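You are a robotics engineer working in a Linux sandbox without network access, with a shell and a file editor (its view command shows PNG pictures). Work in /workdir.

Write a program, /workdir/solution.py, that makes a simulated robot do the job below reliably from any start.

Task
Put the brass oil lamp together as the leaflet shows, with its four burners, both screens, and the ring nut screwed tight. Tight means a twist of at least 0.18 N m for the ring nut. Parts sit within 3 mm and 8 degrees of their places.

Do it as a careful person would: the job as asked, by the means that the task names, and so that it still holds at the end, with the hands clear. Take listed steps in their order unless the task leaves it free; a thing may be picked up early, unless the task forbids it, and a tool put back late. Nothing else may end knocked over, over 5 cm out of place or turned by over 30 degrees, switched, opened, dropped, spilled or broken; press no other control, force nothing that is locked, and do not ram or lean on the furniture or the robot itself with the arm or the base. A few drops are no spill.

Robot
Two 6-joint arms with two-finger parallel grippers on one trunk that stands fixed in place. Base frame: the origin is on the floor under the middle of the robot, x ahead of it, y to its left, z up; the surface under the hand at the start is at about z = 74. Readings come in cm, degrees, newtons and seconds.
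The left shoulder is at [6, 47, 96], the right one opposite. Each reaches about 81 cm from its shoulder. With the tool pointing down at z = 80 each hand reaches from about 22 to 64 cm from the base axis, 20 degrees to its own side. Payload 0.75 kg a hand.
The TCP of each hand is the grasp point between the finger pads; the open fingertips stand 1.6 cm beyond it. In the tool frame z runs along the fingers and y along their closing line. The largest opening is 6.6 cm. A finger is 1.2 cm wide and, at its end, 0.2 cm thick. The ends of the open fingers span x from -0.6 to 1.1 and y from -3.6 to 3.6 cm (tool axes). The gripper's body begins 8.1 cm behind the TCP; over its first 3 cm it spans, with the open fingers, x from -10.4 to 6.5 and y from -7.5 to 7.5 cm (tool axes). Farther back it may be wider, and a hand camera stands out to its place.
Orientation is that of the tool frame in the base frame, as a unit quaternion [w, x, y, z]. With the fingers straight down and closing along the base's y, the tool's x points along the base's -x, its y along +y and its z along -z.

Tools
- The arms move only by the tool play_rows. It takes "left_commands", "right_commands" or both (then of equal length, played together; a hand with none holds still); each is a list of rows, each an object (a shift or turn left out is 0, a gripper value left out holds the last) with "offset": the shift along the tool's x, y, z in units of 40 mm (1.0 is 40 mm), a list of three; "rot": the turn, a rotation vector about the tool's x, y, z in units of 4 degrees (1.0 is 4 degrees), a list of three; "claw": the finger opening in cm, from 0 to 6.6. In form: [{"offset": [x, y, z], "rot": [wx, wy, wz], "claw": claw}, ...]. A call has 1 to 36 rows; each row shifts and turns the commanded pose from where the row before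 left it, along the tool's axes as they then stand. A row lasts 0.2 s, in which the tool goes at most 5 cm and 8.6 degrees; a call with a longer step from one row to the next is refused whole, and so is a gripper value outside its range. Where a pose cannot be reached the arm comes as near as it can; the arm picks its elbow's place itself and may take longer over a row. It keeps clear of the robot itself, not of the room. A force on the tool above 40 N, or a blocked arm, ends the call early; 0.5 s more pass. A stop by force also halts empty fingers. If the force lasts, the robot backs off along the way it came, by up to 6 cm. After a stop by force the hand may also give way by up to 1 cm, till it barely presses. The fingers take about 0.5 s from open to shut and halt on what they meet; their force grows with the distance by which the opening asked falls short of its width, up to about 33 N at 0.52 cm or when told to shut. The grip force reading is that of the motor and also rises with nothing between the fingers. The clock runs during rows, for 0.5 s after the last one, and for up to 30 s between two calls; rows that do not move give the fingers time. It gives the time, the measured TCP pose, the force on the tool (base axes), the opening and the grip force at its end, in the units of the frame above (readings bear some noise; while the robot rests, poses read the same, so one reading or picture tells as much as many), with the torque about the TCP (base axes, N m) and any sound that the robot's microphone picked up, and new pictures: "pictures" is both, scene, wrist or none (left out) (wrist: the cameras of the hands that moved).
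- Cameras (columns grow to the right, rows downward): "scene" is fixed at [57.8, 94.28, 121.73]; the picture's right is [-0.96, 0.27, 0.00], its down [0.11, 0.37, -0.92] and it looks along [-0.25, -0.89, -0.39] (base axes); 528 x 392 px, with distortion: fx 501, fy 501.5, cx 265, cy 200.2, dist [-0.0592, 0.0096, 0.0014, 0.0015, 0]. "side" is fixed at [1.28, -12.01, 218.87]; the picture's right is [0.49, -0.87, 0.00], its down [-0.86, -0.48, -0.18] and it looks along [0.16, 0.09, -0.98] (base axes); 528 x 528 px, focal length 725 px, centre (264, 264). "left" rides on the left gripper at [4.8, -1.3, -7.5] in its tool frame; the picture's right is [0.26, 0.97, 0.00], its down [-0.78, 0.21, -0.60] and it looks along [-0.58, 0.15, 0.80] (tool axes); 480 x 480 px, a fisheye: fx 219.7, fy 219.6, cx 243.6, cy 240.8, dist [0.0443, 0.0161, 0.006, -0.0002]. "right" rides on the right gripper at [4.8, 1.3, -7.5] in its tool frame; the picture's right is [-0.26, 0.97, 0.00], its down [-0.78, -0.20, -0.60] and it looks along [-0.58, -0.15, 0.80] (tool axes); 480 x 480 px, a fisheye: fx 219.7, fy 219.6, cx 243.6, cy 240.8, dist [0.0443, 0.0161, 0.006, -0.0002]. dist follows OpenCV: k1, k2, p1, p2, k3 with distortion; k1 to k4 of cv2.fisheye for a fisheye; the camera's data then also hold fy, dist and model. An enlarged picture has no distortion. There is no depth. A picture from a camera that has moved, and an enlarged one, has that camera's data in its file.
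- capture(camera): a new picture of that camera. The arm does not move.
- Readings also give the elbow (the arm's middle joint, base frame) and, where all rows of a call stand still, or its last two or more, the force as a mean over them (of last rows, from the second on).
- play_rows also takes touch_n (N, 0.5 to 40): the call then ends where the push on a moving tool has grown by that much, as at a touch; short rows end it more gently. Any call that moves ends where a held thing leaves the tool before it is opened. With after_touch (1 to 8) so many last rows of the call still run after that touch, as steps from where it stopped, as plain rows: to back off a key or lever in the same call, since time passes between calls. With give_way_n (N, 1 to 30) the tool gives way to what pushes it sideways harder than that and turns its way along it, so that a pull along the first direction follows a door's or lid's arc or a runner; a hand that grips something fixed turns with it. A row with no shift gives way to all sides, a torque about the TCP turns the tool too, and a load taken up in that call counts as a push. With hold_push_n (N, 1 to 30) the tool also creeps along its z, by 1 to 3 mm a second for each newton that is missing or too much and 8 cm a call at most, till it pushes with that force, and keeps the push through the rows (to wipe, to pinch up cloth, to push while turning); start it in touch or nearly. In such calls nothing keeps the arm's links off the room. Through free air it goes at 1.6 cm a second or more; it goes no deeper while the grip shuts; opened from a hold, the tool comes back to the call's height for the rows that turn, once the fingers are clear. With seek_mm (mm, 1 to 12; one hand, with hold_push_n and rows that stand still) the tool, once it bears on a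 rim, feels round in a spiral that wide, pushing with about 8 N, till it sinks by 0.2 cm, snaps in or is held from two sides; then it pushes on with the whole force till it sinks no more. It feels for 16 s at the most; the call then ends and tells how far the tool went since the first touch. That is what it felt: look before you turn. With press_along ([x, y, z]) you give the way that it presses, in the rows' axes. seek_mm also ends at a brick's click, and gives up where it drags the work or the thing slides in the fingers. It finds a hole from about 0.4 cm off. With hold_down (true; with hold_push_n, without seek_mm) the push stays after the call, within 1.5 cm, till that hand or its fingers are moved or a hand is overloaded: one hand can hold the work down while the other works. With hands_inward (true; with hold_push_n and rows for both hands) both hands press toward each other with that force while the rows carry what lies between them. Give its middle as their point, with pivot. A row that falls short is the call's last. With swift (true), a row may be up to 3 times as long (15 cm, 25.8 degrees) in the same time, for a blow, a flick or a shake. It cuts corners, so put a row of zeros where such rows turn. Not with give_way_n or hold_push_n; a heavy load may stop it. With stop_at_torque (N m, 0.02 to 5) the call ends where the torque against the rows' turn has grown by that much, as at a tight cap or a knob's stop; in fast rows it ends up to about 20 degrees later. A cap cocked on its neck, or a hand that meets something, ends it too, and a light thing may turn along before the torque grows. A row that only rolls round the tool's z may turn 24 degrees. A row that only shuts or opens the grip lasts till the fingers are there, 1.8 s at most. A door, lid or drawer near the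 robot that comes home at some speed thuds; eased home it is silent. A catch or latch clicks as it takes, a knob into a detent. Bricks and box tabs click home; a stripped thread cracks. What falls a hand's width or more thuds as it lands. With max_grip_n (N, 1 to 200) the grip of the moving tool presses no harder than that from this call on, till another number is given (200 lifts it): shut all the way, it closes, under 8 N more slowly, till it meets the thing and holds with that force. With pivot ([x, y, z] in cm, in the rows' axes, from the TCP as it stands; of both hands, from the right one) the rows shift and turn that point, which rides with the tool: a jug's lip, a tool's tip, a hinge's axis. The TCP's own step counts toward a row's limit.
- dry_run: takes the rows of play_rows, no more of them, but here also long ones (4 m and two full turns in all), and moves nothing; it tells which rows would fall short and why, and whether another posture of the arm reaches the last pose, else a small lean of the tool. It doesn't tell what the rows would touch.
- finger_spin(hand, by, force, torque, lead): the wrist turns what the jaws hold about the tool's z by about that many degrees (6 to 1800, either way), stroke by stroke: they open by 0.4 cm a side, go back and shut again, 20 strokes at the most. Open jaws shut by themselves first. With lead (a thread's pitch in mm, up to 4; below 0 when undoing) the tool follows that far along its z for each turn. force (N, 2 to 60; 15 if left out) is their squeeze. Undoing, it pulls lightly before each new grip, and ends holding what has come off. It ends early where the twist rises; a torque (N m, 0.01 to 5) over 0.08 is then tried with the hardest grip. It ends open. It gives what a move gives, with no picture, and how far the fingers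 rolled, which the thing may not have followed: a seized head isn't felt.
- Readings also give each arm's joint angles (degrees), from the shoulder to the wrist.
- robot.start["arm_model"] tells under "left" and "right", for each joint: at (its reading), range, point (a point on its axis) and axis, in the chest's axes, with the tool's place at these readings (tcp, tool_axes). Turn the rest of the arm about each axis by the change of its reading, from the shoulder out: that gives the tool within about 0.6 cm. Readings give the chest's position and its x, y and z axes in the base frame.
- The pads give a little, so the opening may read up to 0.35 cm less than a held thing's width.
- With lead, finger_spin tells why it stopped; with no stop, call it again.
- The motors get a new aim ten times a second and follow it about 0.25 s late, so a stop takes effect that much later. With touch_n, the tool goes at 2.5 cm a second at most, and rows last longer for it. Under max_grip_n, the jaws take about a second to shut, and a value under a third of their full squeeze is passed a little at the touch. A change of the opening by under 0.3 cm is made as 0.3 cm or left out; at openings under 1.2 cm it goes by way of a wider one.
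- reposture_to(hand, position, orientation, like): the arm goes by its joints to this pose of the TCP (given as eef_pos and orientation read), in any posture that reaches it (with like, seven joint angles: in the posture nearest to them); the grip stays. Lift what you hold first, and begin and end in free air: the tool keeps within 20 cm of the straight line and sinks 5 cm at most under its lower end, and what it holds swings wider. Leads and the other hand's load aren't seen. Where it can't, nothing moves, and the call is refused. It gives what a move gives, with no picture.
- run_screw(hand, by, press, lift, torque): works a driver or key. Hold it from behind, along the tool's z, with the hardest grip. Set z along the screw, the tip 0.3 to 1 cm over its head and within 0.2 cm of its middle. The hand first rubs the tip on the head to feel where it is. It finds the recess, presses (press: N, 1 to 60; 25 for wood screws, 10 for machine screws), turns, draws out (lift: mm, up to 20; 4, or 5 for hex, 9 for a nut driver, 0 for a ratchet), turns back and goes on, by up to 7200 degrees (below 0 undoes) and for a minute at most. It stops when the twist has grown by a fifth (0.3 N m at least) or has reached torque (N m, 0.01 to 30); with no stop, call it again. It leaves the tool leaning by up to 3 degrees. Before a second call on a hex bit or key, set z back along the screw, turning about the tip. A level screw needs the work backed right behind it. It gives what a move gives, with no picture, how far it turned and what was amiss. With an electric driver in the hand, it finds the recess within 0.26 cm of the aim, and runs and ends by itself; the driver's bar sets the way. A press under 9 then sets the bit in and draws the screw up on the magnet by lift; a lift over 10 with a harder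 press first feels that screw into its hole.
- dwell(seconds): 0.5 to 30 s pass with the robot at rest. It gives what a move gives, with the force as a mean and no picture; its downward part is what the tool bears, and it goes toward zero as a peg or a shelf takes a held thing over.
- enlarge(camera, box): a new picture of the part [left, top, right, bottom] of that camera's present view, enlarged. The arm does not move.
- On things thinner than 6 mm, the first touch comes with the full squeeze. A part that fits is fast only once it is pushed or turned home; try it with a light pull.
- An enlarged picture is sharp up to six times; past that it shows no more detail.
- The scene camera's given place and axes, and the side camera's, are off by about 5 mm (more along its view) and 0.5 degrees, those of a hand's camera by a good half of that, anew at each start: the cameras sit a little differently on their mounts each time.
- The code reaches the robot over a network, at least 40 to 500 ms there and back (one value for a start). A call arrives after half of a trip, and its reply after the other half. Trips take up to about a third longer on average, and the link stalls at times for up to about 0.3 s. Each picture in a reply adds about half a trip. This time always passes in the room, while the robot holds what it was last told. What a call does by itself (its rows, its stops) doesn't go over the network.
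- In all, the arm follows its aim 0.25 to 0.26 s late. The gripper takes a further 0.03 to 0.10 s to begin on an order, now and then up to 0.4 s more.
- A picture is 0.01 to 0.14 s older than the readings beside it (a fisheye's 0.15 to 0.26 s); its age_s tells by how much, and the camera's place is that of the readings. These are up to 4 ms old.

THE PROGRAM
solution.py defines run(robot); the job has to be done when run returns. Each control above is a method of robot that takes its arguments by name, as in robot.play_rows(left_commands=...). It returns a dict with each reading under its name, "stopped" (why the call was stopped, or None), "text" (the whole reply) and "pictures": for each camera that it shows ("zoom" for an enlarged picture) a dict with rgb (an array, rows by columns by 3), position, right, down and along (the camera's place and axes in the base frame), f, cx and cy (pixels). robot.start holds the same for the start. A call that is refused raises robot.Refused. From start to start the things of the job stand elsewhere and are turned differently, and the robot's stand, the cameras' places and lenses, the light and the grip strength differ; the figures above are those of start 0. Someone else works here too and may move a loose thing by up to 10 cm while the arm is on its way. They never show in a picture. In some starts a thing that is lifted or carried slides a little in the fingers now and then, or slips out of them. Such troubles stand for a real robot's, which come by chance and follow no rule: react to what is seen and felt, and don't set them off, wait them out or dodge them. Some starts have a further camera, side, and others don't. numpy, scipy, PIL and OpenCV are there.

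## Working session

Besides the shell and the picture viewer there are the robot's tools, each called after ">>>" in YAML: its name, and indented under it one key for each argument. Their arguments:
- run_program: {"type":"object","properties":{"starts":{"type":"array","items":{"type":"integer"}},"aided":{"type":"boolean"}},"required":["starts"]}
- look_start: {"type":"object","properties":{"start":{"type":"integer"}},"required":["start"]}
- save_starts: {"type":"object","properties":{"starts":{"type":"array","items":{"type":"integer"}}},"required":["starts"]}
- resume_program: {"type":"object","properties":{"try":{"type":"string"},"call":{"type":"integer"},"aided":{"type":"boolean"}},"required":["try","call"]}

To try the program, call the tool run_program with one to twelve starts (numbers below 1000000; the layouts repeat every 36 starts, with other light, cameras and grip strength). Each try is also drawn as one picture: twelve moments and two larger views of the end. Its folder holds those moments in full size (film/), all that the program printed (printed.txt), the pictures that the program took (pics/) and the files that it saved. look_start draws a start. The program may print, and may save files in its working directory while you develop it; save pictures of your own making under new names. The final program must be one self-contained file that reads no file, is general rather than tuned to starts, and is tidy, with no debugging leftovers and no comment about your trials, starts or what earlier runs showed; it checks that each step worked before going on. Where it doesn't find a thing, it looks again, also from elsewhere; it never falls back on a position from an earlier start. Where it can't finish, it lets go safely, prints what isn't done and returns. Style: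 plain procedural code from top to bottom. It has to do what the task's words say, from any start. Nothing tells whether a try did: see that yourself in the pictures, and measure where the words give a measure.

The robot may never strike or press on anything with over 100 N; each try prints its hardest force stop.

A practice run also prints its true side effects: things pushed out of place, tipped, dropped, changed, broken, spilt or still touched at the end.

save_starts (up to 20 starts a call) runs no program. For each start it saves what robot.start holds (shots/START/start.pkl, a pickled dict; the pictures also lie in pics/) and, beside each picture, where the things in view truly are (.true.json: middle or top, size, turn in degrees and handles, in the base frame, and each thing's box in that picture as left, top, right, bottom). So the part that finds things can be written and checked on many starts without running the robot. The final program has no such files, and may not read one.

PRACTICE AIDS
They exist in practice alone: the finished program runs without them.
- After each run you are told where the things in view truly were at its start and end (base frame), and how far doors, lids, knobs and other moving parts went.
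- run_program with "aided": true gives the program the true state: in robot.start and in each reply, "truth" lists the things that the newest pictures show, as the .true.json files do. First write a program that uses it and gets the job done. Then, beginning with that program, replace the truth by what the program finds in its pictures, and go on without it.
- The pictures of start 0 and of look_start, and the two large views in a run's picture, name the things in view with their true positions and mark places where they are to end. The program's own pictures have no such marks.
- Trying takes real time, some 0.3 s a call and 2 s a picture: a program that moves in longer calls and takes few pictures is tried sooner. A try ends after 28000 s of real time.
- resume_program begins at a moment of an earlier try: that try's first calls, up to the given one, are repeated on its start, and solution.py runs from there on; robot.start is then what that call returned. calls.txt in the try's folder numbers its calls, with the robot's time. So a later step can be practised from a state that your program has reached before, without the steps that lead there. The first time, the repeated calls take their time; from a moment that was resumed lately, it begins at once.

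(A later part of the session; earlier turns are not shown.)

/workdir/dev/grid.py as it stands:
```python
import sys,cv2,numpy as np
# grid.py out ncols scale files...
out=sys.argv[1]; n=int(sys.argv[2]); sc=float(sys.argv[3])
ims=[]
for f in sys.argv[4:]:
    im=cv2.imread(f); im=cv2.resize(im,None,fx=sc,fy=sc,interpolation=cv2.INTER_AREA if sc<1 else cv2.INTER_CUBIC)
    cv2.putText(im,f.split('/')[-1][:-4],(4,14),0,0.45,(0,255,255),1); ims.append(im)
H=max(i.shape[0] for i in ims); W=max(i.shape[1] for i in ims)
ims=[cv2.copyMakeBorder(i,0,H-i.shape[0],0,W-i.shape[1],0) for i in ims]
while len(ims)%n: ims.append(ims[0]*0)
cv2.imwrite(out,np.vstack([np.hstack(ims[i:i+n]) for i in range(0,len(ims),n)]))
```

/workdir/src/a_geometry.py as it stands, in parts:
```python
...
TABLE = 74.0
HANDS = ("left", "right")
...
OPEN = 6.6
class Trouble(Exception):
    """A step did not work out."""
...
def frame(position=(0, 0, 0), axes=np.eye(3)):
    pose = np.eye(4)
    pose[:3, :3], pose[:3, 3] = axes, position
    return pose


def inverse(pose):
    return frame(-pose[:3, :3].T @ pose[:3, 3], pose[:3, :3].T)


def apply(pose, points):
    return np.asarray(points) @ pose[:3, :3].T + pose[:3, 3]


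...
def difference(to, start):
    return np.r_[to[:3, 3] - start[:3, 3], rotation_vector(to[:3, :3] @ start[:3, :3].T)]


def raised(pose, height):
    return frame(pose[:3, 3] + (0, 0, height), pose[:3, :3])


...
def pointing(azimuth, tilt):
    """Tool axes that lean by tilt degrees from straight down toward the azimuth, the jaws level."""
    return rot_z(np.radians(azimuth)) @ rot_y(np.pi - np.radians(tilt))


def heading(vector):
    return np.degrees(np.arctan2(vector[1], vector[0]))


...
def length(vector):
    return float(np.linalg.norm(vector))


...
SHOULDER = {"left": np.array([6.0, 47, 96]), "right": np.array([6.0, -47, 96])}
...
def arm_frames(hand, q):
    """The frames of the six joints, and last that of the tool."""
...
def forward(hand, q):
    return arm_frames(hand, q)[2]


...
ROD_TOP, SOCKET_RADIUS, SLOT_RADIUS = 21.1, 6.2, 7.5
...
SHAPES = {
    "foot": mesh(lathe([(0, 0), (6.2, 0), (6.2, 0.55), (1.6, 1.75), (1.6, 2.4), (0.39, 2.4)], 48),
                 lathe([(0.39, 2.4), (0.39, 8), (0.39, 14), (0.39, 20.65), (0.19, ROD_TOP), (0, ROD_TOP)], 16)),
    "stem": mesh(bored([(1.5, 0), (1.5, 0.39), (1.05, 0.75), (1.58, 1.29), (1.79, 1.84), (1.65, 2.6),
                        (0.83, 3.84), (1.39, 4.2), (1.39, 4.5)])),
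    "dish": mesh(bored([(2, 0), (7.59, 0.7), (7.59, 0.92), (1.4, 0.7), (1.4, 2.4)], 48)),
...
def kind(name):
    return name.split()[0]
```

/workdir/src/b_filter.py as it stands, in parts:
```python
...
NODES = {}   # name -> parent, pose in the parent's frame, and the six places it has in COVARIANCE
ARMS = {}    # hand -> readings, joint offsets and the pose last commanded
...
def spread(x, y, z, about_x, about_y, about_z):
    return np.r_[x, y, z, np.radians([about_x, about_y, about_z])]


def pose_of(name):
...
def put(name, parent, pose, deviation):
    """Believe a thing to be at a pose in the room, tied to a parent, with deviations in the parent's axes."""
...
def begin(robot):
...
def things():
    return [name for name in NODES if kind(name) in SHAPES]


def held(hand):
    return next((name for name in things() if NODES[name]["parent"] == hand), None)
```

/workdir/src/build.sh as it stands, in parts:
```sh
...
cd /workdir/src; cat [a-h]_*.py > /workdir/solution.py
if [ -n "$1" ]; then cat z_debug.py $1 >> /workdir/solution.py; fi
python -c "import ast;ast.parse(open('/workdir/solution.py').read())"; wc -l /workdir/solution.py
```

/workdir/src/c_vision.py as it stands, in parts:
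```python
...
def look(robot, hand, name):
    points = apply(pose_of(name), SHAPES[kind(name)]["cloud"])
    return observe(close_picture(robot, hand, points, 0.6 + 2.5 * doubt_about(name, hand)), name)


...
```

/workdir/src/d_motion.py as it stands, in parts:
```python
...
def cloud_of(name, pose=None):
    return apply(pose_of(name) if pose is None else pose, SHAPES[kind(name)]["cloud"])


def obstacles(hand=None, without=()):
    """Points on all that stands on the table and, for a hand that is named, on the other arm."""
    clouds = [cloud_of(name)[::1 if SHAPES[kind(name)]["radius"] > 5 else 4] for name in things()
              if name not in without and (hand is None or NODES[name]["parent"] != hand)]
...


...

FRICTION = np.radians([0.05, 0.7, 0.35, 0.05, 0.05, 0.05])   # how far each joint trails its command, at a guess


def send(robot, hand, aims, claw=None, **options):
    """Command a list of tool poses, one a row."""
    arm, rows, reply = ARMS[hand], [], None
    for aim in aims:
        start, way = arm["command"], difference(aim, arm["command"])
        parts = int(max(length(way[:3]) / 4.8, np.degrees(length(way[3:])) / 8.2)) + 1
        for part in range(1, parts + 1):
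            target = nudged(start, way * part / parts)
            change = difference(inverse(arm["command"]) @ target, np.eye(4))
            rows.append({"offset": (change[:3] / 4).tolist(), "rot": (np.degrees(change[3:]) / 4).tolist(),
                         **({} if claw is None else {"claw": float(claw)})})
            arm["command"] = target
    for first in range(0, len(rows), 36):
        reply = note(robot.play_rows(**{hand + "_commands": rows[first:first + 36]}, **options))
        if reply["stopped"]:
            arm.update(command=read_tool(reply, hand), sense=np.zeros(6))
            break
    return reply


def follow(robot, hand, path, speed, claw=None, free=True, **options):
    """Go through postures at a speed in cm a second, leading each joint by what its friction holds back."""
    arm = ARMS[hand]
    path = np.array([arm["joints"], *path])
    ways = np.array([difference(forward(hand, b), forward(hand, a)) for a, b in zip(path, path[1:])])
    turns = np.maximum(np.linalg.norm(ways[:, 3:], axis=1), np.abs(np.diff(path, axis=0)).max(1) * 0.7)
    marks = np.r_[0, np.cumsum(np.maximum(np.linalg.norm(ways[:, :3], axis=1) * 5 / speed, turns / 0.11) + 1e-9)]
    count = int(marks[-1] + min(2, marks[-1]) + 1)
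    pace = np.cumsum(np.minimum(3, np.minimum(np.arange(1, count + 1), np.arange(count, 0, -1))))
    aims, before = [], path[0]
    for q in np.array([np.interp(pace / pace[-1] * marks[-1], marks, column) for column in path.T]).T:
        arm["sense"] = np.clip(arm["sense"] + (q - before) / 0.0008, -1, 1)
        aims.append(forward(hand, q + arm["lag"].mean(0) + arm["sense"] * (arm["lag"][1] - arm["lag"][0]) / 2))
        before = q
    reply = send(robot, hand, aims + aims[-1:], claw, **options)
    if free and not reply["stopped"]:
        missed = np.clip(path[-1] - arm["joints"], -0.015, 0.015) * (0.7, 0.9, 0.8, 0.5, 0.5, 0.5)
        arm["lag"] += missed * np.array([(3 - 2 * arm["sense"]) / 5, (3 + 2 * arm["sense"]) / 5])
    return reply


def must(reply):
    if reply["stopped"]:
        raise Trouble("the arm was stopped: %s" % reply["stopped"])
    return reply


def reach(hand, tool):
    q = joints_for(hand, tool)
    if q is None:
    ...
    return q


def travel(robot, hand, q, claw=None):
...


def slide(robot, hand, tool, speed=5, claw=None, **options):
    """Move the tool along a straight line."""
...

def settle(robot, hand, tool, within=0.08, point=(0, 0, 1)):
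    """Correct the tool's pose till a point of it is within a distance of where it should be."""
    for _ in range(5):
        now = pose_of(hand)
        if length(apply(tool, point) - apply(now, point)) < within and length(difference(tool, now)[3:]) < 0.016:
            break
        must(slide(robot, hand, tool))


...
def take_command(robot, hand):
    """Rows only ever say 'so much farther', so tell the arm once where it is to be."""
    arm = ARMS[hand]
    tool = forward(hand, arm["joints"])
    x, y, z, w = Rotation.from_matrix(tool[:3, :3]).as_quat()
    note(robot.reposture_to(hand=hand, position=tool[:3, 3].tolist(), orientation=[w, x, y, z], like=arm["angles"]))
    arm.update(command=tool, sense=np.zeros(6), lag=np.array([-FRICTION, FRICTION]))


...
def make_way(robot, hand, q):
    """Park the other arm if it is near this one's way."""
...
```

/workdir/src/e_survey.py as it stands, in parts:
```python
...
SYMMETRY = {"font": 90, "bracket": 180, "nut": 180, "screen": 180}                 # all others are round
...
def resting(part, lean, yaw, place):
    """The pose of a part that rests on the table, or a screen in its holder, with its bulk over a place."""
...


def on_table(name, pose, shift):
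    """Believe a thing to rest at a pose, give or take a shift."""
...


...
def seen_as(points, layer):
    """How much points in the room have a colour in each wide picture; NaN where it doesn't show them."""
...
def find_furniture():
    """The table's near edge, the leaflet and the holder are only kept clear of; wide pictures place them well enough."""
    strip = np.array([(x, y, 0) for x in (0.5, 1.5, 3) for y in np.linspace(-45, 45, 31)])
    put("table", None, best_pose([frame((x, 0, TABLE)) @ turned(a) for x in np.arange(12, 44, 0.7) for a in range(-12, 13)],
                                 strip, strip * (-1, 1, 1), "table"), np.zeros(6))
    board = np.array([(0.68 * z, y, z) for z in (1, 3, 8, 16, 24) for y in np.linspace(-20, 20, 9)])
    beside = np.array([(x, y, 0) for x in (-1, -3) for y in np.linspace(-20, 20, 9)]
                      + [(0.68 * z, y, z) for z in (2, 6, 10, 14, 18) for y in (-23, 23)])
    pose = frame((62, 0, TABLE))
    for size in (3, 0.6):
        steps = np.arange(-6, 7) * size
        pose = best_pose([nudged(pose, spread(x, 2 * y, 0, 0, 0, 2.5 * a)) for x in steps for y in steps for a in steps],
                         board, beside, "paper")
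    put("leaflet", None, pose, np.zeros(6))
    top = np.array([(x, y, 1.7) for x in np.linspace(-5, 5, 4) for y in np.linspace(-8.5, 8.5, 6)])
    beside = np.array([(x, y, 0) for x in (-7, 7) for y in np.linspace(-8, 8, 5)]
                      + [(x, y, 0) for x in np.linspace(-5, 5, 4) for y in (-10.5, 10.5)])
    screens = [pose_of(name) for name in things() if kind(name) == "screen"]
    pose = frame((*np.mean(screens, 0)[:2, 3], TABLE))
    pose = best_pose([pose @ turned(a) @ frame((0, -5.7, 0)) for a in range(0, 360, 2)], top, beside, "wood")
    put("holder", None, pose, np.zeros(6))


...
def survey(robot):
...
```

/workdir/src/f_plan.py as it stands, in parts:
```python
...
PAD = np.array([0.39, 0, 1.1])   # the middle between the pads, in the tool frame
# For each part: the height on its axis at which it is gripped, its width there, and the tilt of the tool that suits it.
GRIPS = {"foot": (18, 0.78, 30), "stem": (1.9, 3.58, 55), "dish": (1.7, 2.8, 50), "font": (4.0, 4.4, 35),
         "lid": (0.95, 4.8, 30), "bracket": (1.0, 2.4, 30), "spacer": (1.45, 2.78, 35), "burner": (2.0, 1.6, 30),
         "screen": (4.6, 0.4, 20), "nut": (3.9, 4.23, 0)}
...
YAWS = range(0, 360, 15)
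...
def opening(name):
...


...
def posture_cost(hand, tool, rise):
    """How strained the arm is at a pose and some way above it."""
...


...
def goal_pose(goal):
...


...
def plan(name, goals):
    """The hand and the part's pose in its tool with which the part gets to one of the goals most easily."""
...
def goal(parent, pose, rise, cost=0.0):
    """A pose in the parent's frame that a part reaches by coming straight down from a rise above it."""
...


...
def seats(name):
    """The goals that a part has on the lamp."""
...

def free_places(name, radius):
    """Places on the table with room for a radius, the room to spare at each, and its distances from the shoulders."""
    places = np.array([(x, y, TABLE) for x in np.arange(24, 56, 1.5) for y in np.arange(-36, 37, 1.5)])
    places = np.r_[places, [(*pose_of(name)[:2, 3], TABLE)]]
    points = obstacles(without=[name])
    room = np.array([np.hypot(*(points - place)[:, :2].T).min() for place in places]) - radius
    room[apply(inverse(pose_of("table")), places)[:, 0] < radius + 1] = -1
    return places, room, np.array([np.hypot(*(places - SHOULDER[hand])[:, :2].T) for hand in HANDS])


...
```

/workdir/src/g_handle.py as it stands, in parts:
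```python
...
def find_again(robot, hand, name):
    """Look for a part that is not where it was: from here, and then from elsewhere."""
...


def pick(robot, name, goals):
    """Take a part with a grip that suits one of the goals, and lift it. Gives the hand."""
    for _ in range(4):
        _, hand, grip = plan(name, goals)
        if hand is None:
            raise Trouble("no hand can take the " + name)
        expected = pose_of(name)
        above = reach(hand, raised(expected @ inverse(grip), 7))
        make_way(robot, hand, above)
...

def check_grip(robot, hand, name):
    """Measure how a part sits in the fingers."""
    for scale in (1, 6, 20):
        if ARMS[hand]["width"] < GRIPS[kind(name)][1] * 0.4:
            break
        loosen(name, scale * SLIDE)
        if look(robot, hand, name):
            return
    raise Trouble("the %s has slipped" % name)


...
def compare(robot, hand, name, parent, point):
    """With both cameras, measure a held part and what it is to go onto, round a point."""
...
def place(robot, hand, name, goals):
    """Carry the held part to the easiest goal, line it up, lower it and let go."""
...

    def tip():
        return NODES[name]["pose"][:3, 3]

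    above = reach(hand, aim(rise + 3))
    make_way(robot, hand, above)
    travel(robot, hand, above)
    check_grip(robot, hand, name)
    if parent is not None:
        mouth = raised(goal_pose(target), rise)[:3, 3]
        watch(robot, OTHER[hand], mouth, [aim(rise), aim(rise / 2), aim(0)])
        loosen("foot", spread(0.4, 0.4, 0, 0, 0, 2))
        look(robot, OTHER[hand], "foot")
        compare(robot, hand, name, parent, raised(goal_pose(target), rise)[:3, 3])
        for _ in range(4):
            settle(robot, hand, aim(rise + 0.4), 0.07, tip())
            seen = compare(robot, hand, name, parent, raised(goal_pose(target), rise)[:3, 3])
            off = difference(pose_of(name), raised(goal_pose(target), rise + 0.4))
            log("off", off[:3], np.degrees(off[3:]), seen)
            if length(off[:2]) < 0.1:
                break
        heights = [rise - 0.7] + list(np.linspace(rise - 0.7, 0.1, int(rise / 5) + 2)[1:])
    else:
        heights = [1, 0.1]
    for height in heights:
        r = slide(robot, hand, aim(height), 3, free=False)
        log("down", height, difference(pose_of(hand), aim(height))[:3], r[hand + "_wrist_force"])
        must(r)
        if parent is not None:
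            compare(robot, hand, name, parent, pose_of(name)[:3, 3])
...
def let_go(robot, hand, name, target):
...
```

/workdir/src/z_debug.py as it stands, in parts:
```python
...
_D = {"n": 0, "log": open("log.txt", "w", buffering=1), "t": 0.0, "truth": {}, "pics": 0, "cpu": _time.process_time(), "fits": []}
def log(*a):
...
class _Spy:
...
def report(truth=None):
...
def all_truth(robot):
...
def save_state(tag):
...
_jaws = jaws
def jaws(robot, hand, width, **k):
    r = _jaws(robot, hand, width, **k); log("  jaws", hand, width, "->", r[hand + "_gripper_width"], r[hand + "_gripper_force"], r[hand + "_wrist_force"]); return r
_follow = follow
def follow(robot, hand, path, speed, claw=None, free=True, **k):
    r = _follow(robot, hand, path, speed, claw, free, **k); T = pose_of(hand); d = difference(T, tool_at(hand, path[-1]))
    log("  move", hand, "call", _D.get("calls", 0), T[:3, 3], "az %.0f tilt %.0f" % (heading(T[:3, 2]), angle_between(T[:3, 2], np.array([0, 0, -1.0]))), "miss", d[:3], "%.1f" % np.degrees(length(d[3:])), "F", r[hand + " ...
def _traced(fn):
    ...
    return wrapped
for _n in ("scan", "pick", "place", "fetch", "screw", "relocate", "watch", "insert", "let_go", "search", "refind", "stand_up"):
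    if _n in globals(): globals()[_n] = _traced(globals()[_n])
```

```bash
cd /workdir/src; python - <<'E'
p='d_motion.py'; s=open(p).read()
a=s.index('FRICTION = '); b=s.index('def send(')
s=s[:a]+'''WEIGHTS = {"stem": 2.5, "dish": 4.0, "font": 5.0, "lid": 1.0, "bracket": 1.0, "spacer": 0.8, "nut": 0.7}   # newtons


def trail(hand, q, sense):
    """How far the soft joints trail their commands, by weight and by friction against the sense they last moved in."""
    points, axes, tool = arm_frames(hand, q)
    at_elbow, at_hand, at_tool = (np.cross(point - points, axes)[:, 2] / 30
                                  for point in (points[2], points[4] + 7 * tool[:3, 2], tool[:3, 3]))
    own = at_hand + at_elbow * (0, 0.75, 0, 0, 0, 0)
    load = at_tool * WEIGHTS.get(kind(held(hand) or "none"), 0)
    friction = np.abs(own) * (0, 0.37, 0, 0, 0, 0) + (0.1, 0.41, 0.38, 0.1, 0.2, 0.05)
    return np.radians(sense * friction - own * (0, 0.69, 0.4, 2, 0.8, 0) - load * (0, 0.13, 0.13, 0.6, 0.6, 0))


'''+s[b:]
a=s.index('def follow('); b=s.index('def must(')
s=s[:a]+'''def follow(robot, hand, path, speed, claw=None, free=True, **options):
    """Go through postures at a speed in cm a second, leading each joint. In free air, learn from what is missed."""
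    arm = ARMS[hand]
    path = np.array([arm["joints"], *path])
    ways = np.array([difference(forward(hand, b), forward(hand, a)) for a, b in zip(path, path[1:])])
    turns = np.maximum(np.linalg.norm(ways[:, 3:], axis=1), np.abs(np.diff(path, axis=0)).max(1) * 0.7)
    marks = np.r_[0, np.cumsum(np.maximum(np.linalg.norm(ways[:, :3], axis=1) * 5 / speed, turns / 0.11) + 1e-9)]
    count = int(marks[-1] + min(2, marks[-1]) + 1)
    pace = np.cumsum(np.minimum(3, np.minimum(np.arange(1, count + 1), np.arange(count, 0, -1))))
    arm["lag"] *= np.exp(-np.abs(path[-1] - path[0]).max())
    aims, before = [], path[0]
    for q in np.array([np.interp(pace / pace[-1] * marks[-1], marks, column) for column in path.T]).T:
        arm["sense"] = np.clip(arm["sense"] + (q - before) / 0.001, -1, 1)
        learned = arm["lag"].mean(0) + arm["sense"] * (arm["lag"][1] - arm["lag"][0]) / 2
        aims.append(forward(hand, q + trail(hand, q, arm["sense"]) + learned))
        before = q
    reply = send(robot, hand, aims + aims[-1:], claw, **options)
    if free and not reply["stopped"]:
        missed = 0.75 * np.clip(path[-1] - arm["joints"], -0.02, 0.02)
        arm["lag"] += missed * np.array([0.8 - 0.2 * arm["sense"], 0.8 + 0.2 * arm["sense"]])
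    return reply


'''+s[b:]
a=s.index('def settle('); b=s.index('def jaws(')
s=s[:a]+s[b:]
s=s.replace('lag=np.array([-FRICTION, FRICTION]))','lag=np.zeros((2, 6)))')
open(p,'w').write(s)
p='b_filter.py'; s=open(p).read()
s=s.replace('np.array([-FRICTION, FRICTION])','np.zeros((2, 6))')
open(p,'w').write(s)

p='e_survey.py'; s=open(p).read()
a=s.index('    strip = np.array'); b=s.index('    board = ')
s=s[:a]+'''    strips = [(x, seen_as(np.array([(x, y, TABLE) for y in range(-30, 31, 2)]), "table")) for x in range(16, 44)]
    edge = next((x for x, seen in strips if np.nansum(seen - 0.4) > 10), 40)
    put("table", None, frame((edge, 0, TABLE)), np.zeros(6))
'''+s[b:]
open(p,'w').write(s)

p='f_plan.py'; s=open(p).read()
s=s.replace('"foot": (18, 0.78, 30)','"foot": (6.5, 0.78, 55)')
a=s.index('def free_places')
s=s[:a]+'''def table_places(radius):
    """A grid of places on which a radius is well on the table, and their distances from the two shoulders."""
    places = np.array([(x, y, TABLE) for x in np.arange(pose_of("table")[0, 3] + radius + 2, 58, 1.5)
                       for y in np.arange(-60, 61, 1.5)])
    return places, np.array([np.hypot(*(places - SHOULDER[hand])[:, :2].T) for hand in HANDS])


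def from_track(points, start, ends):
    """For each straight track from a start to one of the ends, how far points lie beside it or ahead of it."""
    offsets, ways = (points - start)[:, :2], (ends - start)[:, :2]
    shares = offsets @ ways.T / ((ways ** 2).sum(1) + 1e-9)
    distances = np.linalg.norm(offsets[:, None] - np.clip(shares, 0, 1)[..., None] * ways, axis=2)
    return np.where(shares > 0, distances, 99)


def lamp_site():
    """Where to slide the foot so that both arms reach it, one from straight above, and the parts that are in the way."""
    foot = pose_of("foot")[:3, 3]
    places, reaches = table_places(6.2)
    places, reaches = np.r_[[foot], places], np.c_[[length((foot - SHOULDER[hand])[:2]) for hand in HANDS], reaches]
    for_screens = reaches[0 if pose_of("screen 1")[1, 3] > 0 else 1]
    costs = (np.maximum(0, [(reaches.min(0) - 50) / 1.2, (reaches.max(0) - 62) / 3, (for_screens - 55) / 3,
                            (31 - places[:, 0]) / 3]) ** 2).sum(0) + np.minimum(2, np.linalg.norm(places - foot, axis=1))
    blocking = {}
    for name in set(things()) - {"foot"}:
        points = cloud_of(name)[::4]
        room = np.linalg.norm(points[:, None, :2] - places[:, :2], axis=2).min(0)
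        late = kind(name) not in ("stem", "dish", "holder")   # taken when the dish already hangs over the table
        blocking[name] = (room < (9.5 if late else 6.5)) | (from_track(points, foot, places).min(0) < 7.2)
        moving = {"holder": 999, "leaflet": 999, "screen": 999, "burner": 3, "nut": 3}.get(kind(name), 2)
        costs += np.where(blocking[name], moving, (np.maximum(0, (13 if late else 8) - room) / 2.5) ** 2)
    best = costs.argmin()
    return places[best], [name for name in things() if name != "foot" and blocking[name][best]]


def stopovers(name, lean, site):
    """Goals on the table, clear of the lamp's way to its site, at which a part can be taken anew."""
    radius, foot = SHAPES[kind(name)]["radius"], pose_of("foot")[:3, 3]
    places, reaches = table_places(radius)
    points = obstacles(without=[name])
    room = np.array([np.hypot(*(points - place)[:, :2].T).min() for place in places]) - radius
    to_lamp = np.minimum(from_track(places, foot, np.array([site]))[:, 0], np.linalg.norm(places - site, axis=1)) - radius
    goals = []
    for near, far in (reaches, reaches[::-1]):
        costs = (np.maximum(0, [(6 - room) / 2, (near - 47) / 3, (36 - near) / 3, (far - 64) / 12, (14 - to_lamp) / 2,
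                                (27 - places[:, 0]) / 3]) ** 2).sum(0) + 100 * (room < 1.2)
        for _ in range(2):
            i = costs.argmin()
            goals += [goal(None, resting(kind(name), lean, yaw, places[i]), 1, costs[i]) for yaw in YAWS]
            costs[np.linalg.norm(places - places[i], axis=1) < 5] = np.inf
    return goals
'''
open(p,'w').write(s)

p='g_handle.py'; s=open(p).read()
a=s.index('def pick('); b=s.index('def check_grip')
s=s[:a]+'''def still_there(robot, hand, name):
    """Look at a part on the table, and for it if it has been moved. True if it is about where it was."""
    expected = pose_of(name)
    on_table(name, expected, 0.7)
    if not look(robot, hand, name):
        find_again(robot, hand, name)
        return False
    return length(difference(pose_of(name), expected) * (1, 1, 1, 5, 5, 5)) < 1.5


def grasp(robot, name, goals):
    """Shut a hand on a part with a grip that suits one of the goals. Gives the hand."""
    def aim(distance):
        tool = pose_of(name) @ inverse(grip)
        return tool @ frame((0, 0, -distance)) if name == "foot" else raised(tool, distance)

    for _ in range(4):
        _, hand, grip = plan(name, goals)
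        if hand is None:
            raise Trouble("no hand can take the " + name)
        make_way(robot, hand, reach(hand, aim(7)))
        travel(robot, hand, reach(hand, aim(7)), opening(name))
        if still_there(robot, hand, name):
            break
    else:
        raise Trouble("the %s is never where it was seen" % name)
    for distance in (4.5, 2.5, 1.0):
        must(slide(robot, hand, aim(distance)))
        if distance < 4 and look(robot, hand, name) is False:
            raise Trouble("the %s is not between the fingers" % name)
    for _ in range(3):
        must(slide(robot, hand, aim(0.4)))
        must(slide(robot, hand, aim(0.05)))
        if length(apply(aim(0), PAD) - apply(pose_of(hand), PAD)) < 0.2:
            break
        must(slide(robot, hand, aim(1.0)))
    jaws(robot, hand, 0)
    if abs(ARMS[hand]["width"] + 0.1 - GRIPS[kind(name)][1]) > 0.4:
        raise Trouble("the grip on the %s is amiss" % name)
    centred = inverse(pose_of(hand)) @ pose_of(name)
    centred[1, 3] -= apply(centred, (0, 0, GRIPS[kind(name)][0]))[1]
    put(name, hand, pose_of(hand) @ centred, spread(0.15, 0.04, 0.15, 0.8, 3, 3 if kind(name) in SYMMETRY else 0.8))
    return hand


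def pick(robot, name, goals):
    hand = grasp(robot, name, goals)
    must(slide(robot, hand, raised(pose_of(hand), 4), 4))
    check_grip(robot, hand, name)
    return hand


'''+s[b:]
a=s.index('        compare(robot, hand, name, parent, raised(goal_pose(target), rise)[:3, 3])\n        for _'); b=s.index('        heights = [rise - 0.7]')
s=s[:a]+'''        for number, height in enumerate((3, 1.5, 0.8, 0.35) + (1.3, 0.7, 0.35) * 4):
            if number:
                must(slide(robot, hand, aim(rise + height)))
            if height == 1.3:
                continue
            seen = compare(robot, hand, name, parent, raised(goal_pose(target), rise)[:3, 3])
            off = difference(pose_of(name), raised(goal_pose(target), rise + height))
            log("off", height, off[:3], np.degrees(off[3:]), seen)
            if height < 0.5 and length(off[:2]) < 0.1:
                break
'''+s[b:]
s=s.replace('''    def tip():
        return NODES[name]["pose"][:3, 3]

''','')
s+='''

def check_foot(robot):
    """Look at the foot from just above its rod."""
    for _ in range(3):
        above = pose_of("foot")[:3, 3] + (0, 0, ROD_TOP + 6)
        tools = [(hand, frame(above, pointing(heading(above - SHOULDER[hand]), tilt))) for hand in HANDS for tilt in (25, 45)]
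        hand, tool = min(tools, key=lambda entry: posture_cost(*entry, 1))
        make_way(robot, hand, reach(hand, tool))
        travel(robot, hand, reach(hand, tool), OPEN)
        if still_there(robot, hand, "foot"):
            return
    raise Trouble("the foot is never where it was seen")


def slide_foot(robot, site):
    """The foot is more than a hand may lift, so it is drawn over the table by its rod."""
    target = goal(None, frame(site, pose_of("foot")[:3, :3]), 0)
    hand = grasp(robot, "foot", [target])
    tool = frame(pose_of(hand)[:3, 3] + (site - pose_of("foot")[:3, 3]) * (1, 1, 0), pose_of(hand)[:3, :3])
    make_way(robot, hand, reach(hand, tool))
    must(slide(robot, hand, tool, 3, free=False))
    target["pose"] = frame((*pose_of("foot")[:2, 3], TABLE))
    let_go(robot, hand, "foot", target)
'''
open(p,'w').write(s)
p='z_debug.py'; s=open(p).read()
s=s.replace('"stand_up")','"stand_up", "grasp", "check_foot", "slide_foot", "find_again")').replace('''"w", r[hand + "_gripper_width"]); return r''','''"w", r[hand + "_gripper_width"], "lag", np.degrees(ARMS[hand]["lag"][:, 1:5].T.ravel())); return r''')
open(p,'w').write(s)
E
cat > x_t1.py <<'E'
ORDER = ["stem", "dish", "font", "burner 1", "burner 2", "burner 3", "burner 4", "lid", "bracket", "spacer"]
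def run(robot):
    robot = _Spy(robot)
    try:
        begin(robot); survey(robot); save_state("survey"); log("table", pose_of("table")[:3, 3])
        check_foot(robot)
        site, blockers = lamp_site(); log("site", site, blockers)
        for name in blockers:
            goals = stopovers(name, 0, site); place(robot, pick(robot, name, goals), name, goals)
        if length(site - pose_of("foot")[:3, 3]) > 1: slide_foot(robot, site)
        save_state("foot")
        for name in ORDER[:4]:
            goals = seats(name)
            place(robot, pick(robot, name, goals), name, goals); save_state(name.replace(" ", ""))
    except Exception: print(_tb.format_exc()[-600:])
    report(all_truth(robot))
    print("t", _D["t"], "pics", _D["pics"], "cpu", _time.process_time() - _D["cpu"])
E
./build.sh x_t1.py
```

```text
1552 /workdir/solution.py
```

>>> run_program:
  starts: [0,1]
  aided: true

```text
start 0: the program ran to its end; ended at 99 s after 96 calls; force stops 1, the hardest at 40 N; side effects: lamp foot is still touched; picture: runs/014_start0/film.png
truly, at the start (base frame, cm): lamp foot middle [27.6, -0.4, 84.5], turned -89.0 degrees; baluster stem middle [20.4, 19.4, 76.2], turned -78.0 degrees; drip dish middle [30.9, 36.5, 75.2], turned 148.0 degrees; oil font middle [37.8, 18.6, 76.1], turned -2.0 degrees; wick burner middle [43.1, 4.8, 75.6], turned 166.0 degrees; wick burner middle [34.1, 9.1, 75.6], turned 20.0 degrees; wick burner middle [28.4, 14.6, 75.6], turned 82.0 degrees; wick burner middle [42.6, -31.1, 75.6], turned -30.0 degrees; copper lid middle [49.7, 27.9, 74.9], turned -88.0 degrees; screen bracket middle [26.5, -29.0, 74.7], turned 12.0 degrees; ball spacer middle [52.0, -27.6, 75.4], turned 48.0 degrees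; green screen middle [37.1, -12.7, 78.2], turned -87.0 degrees; green screen middle [37.4, -18.7, 78.2], turned -87.0 degrees; ring nut middle [39.4, -2.5, 74.9], turned -165.0 degrees; burner holder middle [31.5, -15.7, 74.8], turned -87.0 degrees; leaflet middle [69.3, 0.9, 87.3], turned -76.0 degrees
truly, at the end (base frame, cm): lamp foot middle [28.0, -1.1, 84.5], turned -89.0 degrees; baluster stem middle [20.4, 19.4, 76.2], turned -78.0 degrees; drip dish middle [30.9, 36.5, 75.2], turned 148.0 degrees; oil font middle [37.8, 18.6, 76.1], turned -2.0 degrees; wick burner middle [43.1, 4.8, 75.6], turned 166.0 degrees; wick burner middle [34.1, 9.1, 75.6], turned 20.0 degrees; wick burner middle [28.4, 14.6, 75.6], turned 82.0 degrees; wick burner middle [42.6, -31.1, 75.6], turned -30.0 degrees; copper lid middle [49.7, 27.9, 74.9], turned -88.0 degrees; screen bracket middle [26.5, -29.0, 74.7], turned 12.0 degrees; ball spacer middle [52.0, -27.6, 75.4], turned 48.0 degrees; green screen middle [37.1, -12.7, 78.2], turned -87.0 degrees; green screen middle [37.4, -18.7, 78.2], turned -87.0 degrees; ring nut middle [39.4, -2.5, 74.9], turned -165.0 degrees; burner holder middle [31.5, -15.7, 74.8], turned -87.0 degrees; leaflet middle [69.3, 0.9, 87.3], turned -76.0 degrees
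.py", line 1447, in slide_foot
    hand = grasp(robot, "foot", [target])
  File "solution.py", line 1531, in wrapped
    try: return fn(*a, **k)
                ~~^^^^^^^^^
  File "solution.py", line 1304, in grasp
    must(slide(robot, hand, aim(0.05)))
    ~~~~^^^^^^^^^^^^^^^^^^^^^^^^^^^^^^^
  File "solution.py", line 821, in must
    raise Trouble("the arm was stopped: %s" % reply["stopped"])
<run_path>.Trouble: the arm was stopped: stopped in row 2 (left hand): the force on the tool passed its limit at 40 N (the readings are from after the stop); the commanded pose is now the measured one

t 99.2 pics 67 cpu 28.743681538

start 1: the program ran to its end; ended at 151 s after 117 calls; force stops 0; side effects: lamp burner is still touched; picture: runs/014_start1/film.png
truly, at the start (base frame, cm): lamp foot middle [52.6, 7.1, 84.5], turned -7.0 degrees; baluster stem middle [35.8, 7.2, 76.2], turned -141.0 degrees; drip dish middle [34.1, 37.7, 75.2], turned 84.0 degrees; oil font middle [52.3, 24.0, 76.1], turned 41.0 degrees; wick burner middle [31.7, 26.5, 75.6], turned -160.0 degrees; wick burner middle [36.1, -23.0, 75.6], turned -147.0 degrees; wick burner middle [46.2, -22.5, 75.6], turned -129.0 degrees; wick burner middle [42.0, -0.9, 75.6], turned 38.0 degrees; copper lid middle [55.2, 47.1, 74.9], turned -86.0 degrees; screen bracket middle [57.6, -13.3, 74.7], turned -116.0 degrees; ball spacer middle [48.8, -17.4, 75.4], turned 151.0 degrees; green screen middle [39.5, -8.0, 78.2], turned -76.0 degrees; green screen middle [40.9, -13.8, 78.2], turned -76.0 degrees; ring nut middle [38.7, -31.7, 74.9], turned 142.0 degrees; burner holder middle [34.6, -12.0, 74.8], turned -76.0 degrees
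truly, at the end (base frame, cm): lamp foot middle [52.6, 7.1, 84.5], turned -7.0 degrees; baluster stem middle [26.8, 18.0, 76.2], turned -102.0 degrees; drip dish middle [34.1, 37.7, 75.2], turned 84.0 degrees; oil font middle [52.3, 24.0, 76.1], turned 41.0 degrees; wick burner middle [31.7, 26.5, 75.6], turned -160.0 degrees; wick burner middle [36.1, -23.0, 75.6], turned -147.0 degrees; wick burner middle [46.2, -22.5, 75.6], turned -129.0 degrees; wick burner middle [42.0, -0.9, 75.6], turned 38.0 degrees; copper lid middle [55.2, 47.1, 74.9], turned -86.0 degrees; screen bracket middle [57.6, -13.3, 74.7], turned -116.0 degrees; ball spacer middle [48.8, -17.4, 75.4], turned 151.0 degrees; green screen middle [39.5, -8.0, 78.2], turned -76.0 degrees; green screen middle [40.9, -13.8, 78.2], turned -76.0 degrees; ring nut middle [38.7, -31.7, 74.9], turned 142.0 degrees; burner holder middle [34.6, -12.0, 74.8], turned -76.0 degrees; leaflet middle [76.8, 6.3, 87.3], turned -90.0 degrees
run
    goals = stopovers(name, 0, site); place(robot, pick(robot, name, goals), name, goals)
                                                   ~~~~^^^^^^^^^^^^^^^^^^^^
  File "solution.py", line 1531, in wrapped
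    try: return fn(*a, **k)
                ~~^^^^^^^^^
  File "solution.py", line 1318, in pick
    hand = grasp(robot, name, goals)
  File "solution.py", line 1531, in wrapped
    try: return fn(*a, **k)
                ~~^^^^^^^^^
  File "solution.py", line 1310, in grasp
    raise Trouble("the grip on the %s is amiss" % name)
<run_path>.Trouble: the grip on the burner 4 is amiss

t 150.0 pics 67 cpu 31.767113931
```

```bash
cd /workdir; for s in 0 1; do sed -n '/STATE survey/,/offsets/p' runs/014_start$s/log.txt | grep -v "^[a-z]" | cut -c1-230 | sed 's/  */ /g' | head -64; done
```

```text
 75.2 STATE survey call 80
 75.2 table [17. 0. 74.]
 75.2 > check_foot
 82.8 move left call 81 [ 27.15 -0.19 100.93] az -66 tilt 25 miss [ 0.01 0.11 -0.16] 0.2 F [-4.9, 12.2, -4.0] w 6.59 lag [ 0.06 0.09 -0.34 -0.21 -0.05 -0.01 0.26 0.16]
 82.8 fit f048 pic 62 left foot: e0.81 f0.99 s1.0 n306
 82.8 -> foot at [27.26 -0.5 74. ] moved [ 0.11 -0.2 0. ] [ 0. -0.02 -0. ] true [27.6, -0.4, 84.5] yaw -89.0 tilt 0 err [-0.34 -0.1 0.05]
 82.8 site [26.7 -1.5 74. ] []
 82.8 > slide_foot
 82.8 > grasp foot
 86.2 move left call 83 [26.08 1.49 88.39] az -60 tilt 20 miss [ 0.02 -0.09 0.13] 0.1 F [2.2, -2.4, 5.0] w 2.82 lag [ 0.03 0.04 -0.12 0.08 -0.05 -0.04 -0.01 0. ]
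 86.2 fit f049 pic 63 left foot: e0.82 f0.96 s0.1 n348
 86.2 -> foot at [27.27 -0.57 74. ] moved [ 0.01 -0.07 0. ] [ 0. -0. -0.] true [27.6, -0.4, 84.5] yaw -89.0 tilt 0 err [-0.33 -0.17 0.05]
 88.3 move left call 85 [26.5 0.71 85.93] az -60 tilt 20 miss [ 0.01 -0.06 0.03] 0.2 F [-5.3, 10.4, 2.3] w 2.82 lag [-0.01 -0.02 0.05 0.17 -0.16 -0.22 -0.14 -0.08]
 90.1 move left call 86 [26.72 0.16 84.38] az -61 tilt 20 miss [-0.11 -0.02 0.36] 0.6 F [-6.5, 15.5, 6.3] w 2.82 lag [ 0.26 0.43 -0.23 -0.01 0.32 0.07 0.06 0.04]
 90.1 fit f050 pic 64 left foot: e0.81 f0.98 s0.9 n350
 90.1 -> foot at [27.29 -0.6 74. ] moved [ 0.02 -0.03 0. ] [ 0.01 0. -0. ] true [27.7, -0.5, 84.6] yaw -89.0 tilt 0 err [-0.41 -0.1 -0.05]
 92.1 move left call 88 [27.26 -0.75 83.45] az -60 tilt 21 miss [ 0.15 -0.44 0.84] 1.3 F [-9.6, 16.2, 13.1] w 2.82 lag [0.54 0.89 0.09 0.18 0.31 0.09 0.19 0.12]
 92.1 fit f051 pic 65 left foot: e0.77 f0.96 s2.2 n344
 92.1 -> foot at [27.33 -0.66 74. ] moved [ 0.04 -0.05 0. ] [ 0.04 0.01 -0.02] true [27.8, -0.7, 84.6] yaw -89.0 tilt 2 err [-0.47 0.04 -0.05]
 93.9 move left call 90 [27.34 -0.88 83.17] az -61 tilt 21 miss [ 0.08 -0.34 1.12] 1.4 F [-7.3, 11.2, 16.6] w 2.82 lag [1.04 1.72 0.1 0.19 0.33 0.13 0.26 0.24]
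 95.3 move left call 91 [27.54 -1.2 82.89] az -60 tilt 22 miss [ 0.22 -0.56 1.17] 1.8 F [-7.9, 16.6, 21.8] w 2.82 lag [ 1.45 2.41 0.4 0.36 0.07 -0.28 0.51 0.39]
 96.5 move left call 92 [27.16 -0.05 82.48] az -59 tilt 19 miss [ 0. 0.31 -0.13] 0.7 F [1.3, -3.5, 4.3] w 2.82 lag [ 1.46 2.39 0.27 0.16 -0.15 -0.41 0.31 0.07]
 97.7 move left call 93 [27.3 -0.47 81.65] az -60 tilt 20 miss [ 0.04 0.07 -0.4 ] 0.4 F [-5.9, 12.0, 13.0] w 2.82 lag [ 1.22 1.98 0.33 0.19 0.14 -0.23 0.38 0.11]
 99.2 STOPPED stopped in row 2 (left hand): the force on the tool passed its limit at 40 N (the readings are from after the stop); the commanded pose is now the measured one | t: 99.2
 99.2 move left call 94 [27.34 -0.62 81.78] az -60 tilt 20 miss [0.02 0.02 0.06] 0.3 F [-2.8, 5.2, 8.4] w 2.82 lag [ 1.21 1.96 0.32 0.19 0.13 -0.23 0.37 0.11]
 99.2 < grasp TROUBLE the arm was stopped: stopped in row 2 (left hand): the force on the tool passed its limit at 40 N (the readings are from after the stop); the commanded pose is now the measured one
 99.2 < slide_foot TROUBLE the arm was stopped: stopped in row 2 (left hand): the force on the tool passed its limit at 40 N (the readings are from after the stop); the commanded pose is now the measured one
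 99.2 left offsets [-0.1 0.18 -0.28 0.23 1.18 -0.52] sd [0.22 0.27 0.4 0.15 0.26 0.34] mount [ 5.19 -0.91 -7.48] [0.03 0.03 0.06] lag [[0.03, 1.21, 0.32, 0.13, 0.37, -0.06], [0.06, 1.96, 0.19, -0.23, 0.11, -0.25]]
 74.4 STATE survey call 72
 74.4 table [22. 0. 74.]
 74.4 > check_foot
 82.5 move left call 73 [ 53.33 7.57 100.97] az -40 tilt 45 miss [ 0.05 0.06 -0.15] 0.6 F [-10.6, 9.3, -1.8] w 6.57 lag [-0.16 -0.19 0.22 0.18 -0.05 -0.04 -0.38 -0.22]
 82.5 fit f059 pic 54 left foot: e0.83 f1.00 s1.8 n199
 82.5 -> foot at [53.27 7.22 74.02] moved [ 0.01 -0.29 -0. ] [-0. 0.05 0. ] true [52.6, 7.1, 84.5] yaw -7.0 tilt 0 err [0.68 0.13 0.07]
 82.5 site [30.2 3. 74. ] ['stem', 'burner 4']
 82.5 > pick stem
 82.5 > grasp stem
 88.4 move left call 75 [ 30.04 41.78 106.1 ] az -1 tilt 10 miss [ 0.03 -0.22 0.11] 0.2 F [8.6, -3.1, 3.8] w 6.57 lag [-0.09 -0.09 0.18 0.23 -0.03 -0.03 -0.15 -0.08]
 93.0 move right call 76 [36.11 7. 83.89] az 60 tilt 30 miss [-0.14 -0.11 -0.09] 0.3 F [1.4, 1.2, 3.7] w 5.59 lag [ 0.06 0.12 -0.23 -0.31 -0.07 -0.02 0.01 0.03]
 93.0 fit f060 pic 55 right stem: e0.79 f0.94 s4.8 n162
 93.0 -> stem at [39.16 6.1 73.99] moved [ 2.72 -1.3 -0. ] [ 0. -0.01 0. ] true [41.8, 4.4, 76.2] yaw -132.0 tilt 0 err [-2.64 1.7 0.04]
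 96.9 move right call 78 [38.95 5.93 83.89] az 30 tilt 35 miss [ 0.04 0.01 -0.1 ] 0.2 F [-6.1, -13.8, 1.3] w 5.59 lag [-0.06 -0.09 0.03 -0.05 -0.02 -0.01 -0.03 -0.04]
 96.9 fit f061 pic 56 right stem: e0.74 f0.94 s4.3 n282
 96.9 -> stem at [41.75 5.01 73.99] moved [ 2.58 -1.09 -0. ] [ 0. -0.01 0. ] true [41.8, 4.4, 76.2] yaw -132.0 tilt 0 err [-0.05 0.61 0.04]
 101.6 move right call 80 [41.72 4.88 83.81] az 60 tilt 30 miss [ 0.03 0.07 -0.2 ] 0.2 F [-8.7, -11.6, 1.0] w 5.59 lag [-0.18 -0.3 0.23 0.12 0.06 0.11 -0.01 -0.01]
 101.6 fit f062 pic 57 right stem: e0.77 f0.95 s0.3 n169
 101.6 -> stem at [41.81 4.88 73.99] moved [ 0.06 -0.13 -0. ] [ 0. -0. -0.] true [41.8, 4.4, 76.2] yaw -132.0 tilt 0 err [0.01 0.48 0.04]
 103.9 move right call 82 [41.7 4.7 81.74] az 60 tilt 30 miss [-0.01 0.01 0.2 ] 0.4 F [1.8, 2.8, 4.2] w 5.59 lag [-0. -0.01 0.02 -0.23 -0.04 -0.05 0.36 0.21]
 105.7 move right call 83 [41.6 4.56 79.39] az 60 tilt 30 miss [-0.1 -0.14 -0.15] 0.5 F [-7.8, -10.3, 3.4] w 5.59 lag [-0.02 -0.04 -0.03 -0.24 -0.12 -0.2 0.02 0.01]
 105.7 fit f063 pic 58 right stem: e0.75 f0.91 s0.6 n208
 105.7 -> stem at [41.82 4.88 73.99] moved [ 0.02 -0. -0. ] [ 0. -0. 0.] true [41.8, 4.4, 76.2] yaw -132.0 tilt 0 err [0.02 0.48 0.04]
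 107.6 move right call 85 [41.71 4.6 78.01] az 60 tilt 30 miss [-0.01 -0.1 -0.02] 0.3 F [-8.7, -10.5, 4.4] w 5.59 lag [-0.01 -0.01 -0.01 -0.23 -0.06 -0.09 -0.25 -0.16]
 107.6 fit f064 pic 59 right stem: e0.74 f0.89 s1.1 n227
 107.6 -> stem at [41.82 4.87 73.99] moved [-0. -0.02 -0. ] [-0. -0. 0.] true [41.8, 4.4, 76.2] yaw -132.0 tilt 0 err [0.02 0.47 0.04]
 109.3 move right call 87 [41.81 4.76 77.49] az 60 tilt 30 miss [0.09 0.08 0.06] 0.3 F [-3.7, -4.3, 3.9] w 5.59 lag [-0.03 -0.05 0.05 -0.17 -0.09 -0.14 -0.07 -0.05]
 110.4 move right call 88 [41.74 4.69 77.01] az 60 tilt 30 miss [ 0.02 0.01 -0.07] 0.1 F [-4.9, -4.9, 3.9] w 5.59 lag [-0.07 -0.11 0.05 -0.17 -0.1 -0.16 0.05 0.02]
 111.9 jaws right 0 -> 3.5 33.0 [0.7, -1.1, 5.4]
 114.2 move right call 90 [41.98 5.03 81.77] az 59 tilt 31 miss [0.24 0.33 0.78] 1.1 F [0.7, 1.0, -8.8] w 3.5 lag [0.24 0.08 0.41 0.06 0.31 0.1 0.11 0.13]
 114.2 fit f065 pic 60 right stem: e0.70 f0.80 s0.4 n317
 114.2 -> stem at [42.13 5.24 78.77] moved [ 0.01 0.02 -0. ] [-0.05 -0.26 0. ] true [42.1, 4.7, 81.1] yaw -132.0 tilt 1 err [-0.01 0.52 -0.08]
 114.2 > place right stem
 118.0 move right call 92 [26.68 17.95 81.54] az 90 tilt 31 miss [-0.07 0.14 0.58] 0.5 F [-9.9, -23.3, -0.4] w 3.5 lag [ 0.39 0.46 0.16 -0.02 0.13 -0.04 0.1 0.13]
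 118.0 fit f066 pic 61 right stem: e0.70 f0.78 s0.1 n232
 118.0 -> stem at [26.67 18.18 78.54] moved [ 0. 0. -0.] [ 0.02 -0. 0.03] true [26.9, 18.1, 81.0] yaw -102.0 tilt 1 err [-0.23 0.06 -0.21]
 120.9 move right call 94 [26.69 17.86 78.05] az 90 tilt 30 miss [-0.02 0.07 0.05] 0.3 F [-7.8, -17.4, 1.6] w 3.5 lag [ 0.37 0.43 0.15 -0.02 0.12 -0.04 0.09 0.13]
 120.9 down 1 [-0.01 0.07 0.05] [-7.8, -17.4, 1.6]
 122.6 move right call 95 [26.69 17.92 77.24] az 90 tilt 30 miss [-0.02 0.12 0.14] 0.5 F [-6.1, -15.3, 2.9] w 3.5 lag [ 0.36 0.42 0.15 -0.02 0.12 -0.03 0.09 0.12]
 122.6 down 0.1 [-0.02 0.12 0.13] [-6.1, -15.3, 2.9]
 122.6 > let_go right stem
 124.2 jaws right 4.58 -> 4.6 0.1 [-2.0, -4.6, -0.8]
 126.5 move right call 97 [26.6 15.83 80.31] az 90 tilt 30 miss [-0.09 0.03 -0.11] 0.2 F [9.3, 20.7, -4.7] w 4.6 lag [ 0.11 0.23 0.28 0.25 0.18 0.11 -0.16 -0.04]
 126.5 fit f067 pic 62 right stem: e0.76 f0.86 s1.5 n239
 126.5 -> stem at [26.67 18.05 74. ] moved [-0.03 0.05 -0. ] [-0. -0. -0.] true [26.8, 18.0, 76.2] yaw -102.0 tilt 0 err [-0.13 0.05 0.05]
 126.5 > pick burner 4
 126.5 > grasp burner 4
 132.6 move left call 99 [42.65 -0.43 84.12] az -60 tilt 10 miss [ 0.12 0.16 -0.03] 0.4 F [-11.5, 15.1, 1.8] w 3.57 lag [-0. 0.01 -0.06 -0.01 -0.06 -0.04 -0.03 -0.02]
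 132.6 fit f068 pic 63 left burner 4: e0.78 f0.66 s1.2 n228
 132.6 -> burner 4 at [42.59 -0.78 74. ] moved [ 0.17 -0.36 0. ] [0.01 0. 0. ] true [42.0, -0.9, 75.6] yaw 38.0 tilt 0 err [ 0.59 0.12 -0. ]
 134.8 move left call 101 [42.65 -0.99 81.78] az -60 tilt 10 miss [-0.05 -0.04 0.13] 0.1 F [-11.3, 16.6, 1.4] w 3.57 lag [ 0.01 0.02 0.11 0.09 -0.01 -0.01 -0.25 -0.15]
 136.7 move left call 102 [42.68 -1.07 79.7 ] az -60 tilt 10 miss [-0.01 -0.13 0.05] 0.5 F [1.0, -2.9, 3.8] w 3.57 lag [ 0.03 0.06 0.09 0.07 0.03 0.02 -0.02 -0.01]
 136.7 fit f069 pic 64 left burner 4: e0.68 f0.62 s1.3 n197
 136.7 -> burner 4 at [42.58 -0.8 74. ] moved [-0.01 -0.02 0. ] [ 0. 0. -0.] true [42.0, -0.9, 75.6] yaw 38.0 tilt 0 err [0.58 0.1 0. ]
 138.1 move left call 104 [42.68 -1.03 79.11] az -60 tilt 10 miss [ 0. -0.07 0.95] 0.5 F [3.6, -5.6, 2.8] w 3.57 lag [ 0.46 0.78 0.06 0.02 0.07 0.08 -0.46 -0.28]
 138.1 fit f070 pic 65 left burner 4: e0.70 f0.61 s0.4 n208
 138.1 -> burner 4 at [42.58 -0.79 74. ] moved [-0. 0. 0.] [ 0. 0. -0.] true [42.0, -0.9, 75.6] yaw 38.0 tilt 0 err [0.58 0.11 0. ]
 139.5 move left call 106 [42.67 -1.03 79.01] az -60 tilt 10 miss [-0.01 -0.07 1.45] 0.5 F [3.4, -4.4, 3.5] w 3.57 lag [ 0.97 1.62 0.04 -0.02 0.1 0.14 -1.28 -0.77]
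 140.6 move left call 107 [42.61 -0.95 78.82] az -61 tilt 10 miss [-0.07 0.01 1.61] 0.4 F [-6.1, 7.6, 2.5] w 3.57 lag [ 1.45 2.43 0.1 0.05 0.15 0.22 -2.1 -1.26]
 141.8 move left call 108 [42.62 -0.91 78.81] az -60 tilt 10 miss [-0.06 0.05 0.65] 0.1 F [-3.8, 6.0, 2.4] w 3.57 lag [ 1.75 2.93 0.05 0. 0.13 0.19 -2.61 -1.56]
 142.8 move left call 109 [42.64 -0.93 78.8 ] az -61 tilt 10 miss [-0.04 0.02 1.25] 0.1 F [-1.1, 1.0, 3.1] w 3.57 lag [ 2.22 3.72 0.09 0.06 0.18 0.24 -3.4 -2.04]
 143.9 move left call 110 [42.63 -0.92 78.66] az -59 tilt 10 miss [-0.05 0.04 1.45] 0.2 F [5.5, -7.1, 2.4] w 3.57 lag [ 2.67 4.46 -0.06 -0.19 0.1 0.13 -4.16 -2.5 ]
 145.2 move left call 111 [42.86 -1.25 79.31] az -60 tilt 10 miss [ 0.18 -0.29 1.15] 0.4 F [-12.7, 16.9, 1.2] w 3.57 lag [ 2.83 4.73 0.8 0.33 0.09 0.12 -4.97 -2.98]
 146.5 move left call 112 [42.69 -1.11 78.72] az -61 tilt 11 miss [ 0.01 -0.15 1.16] 0.6 F [4.0, -5.5, 1.8] w 3.57 lag [ 3.25 5.42 0.74 0.27 0.26 0.22 -5.24 -3.14]
```

```bash
cd /workdir; R=runs/014_start1; ls $R/film | tr '\n' ' '; python dev/grid.py dev/g.png 4 0.8 $R/f060* $R/f064* $R/f065* $R/f067* $R/f068* $R/f070* $(ls $R/film/* | sed -n 12p) runs/014_start0/f051*
```

```text
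00_0s.png 01_13s.png 02_24s.png 03_35s.png 04_48s.png 05_62s.png 06_83s.png 07_97s.png 08_110s.png 09_126s.png 10_143s.png 11_151s.png 
```

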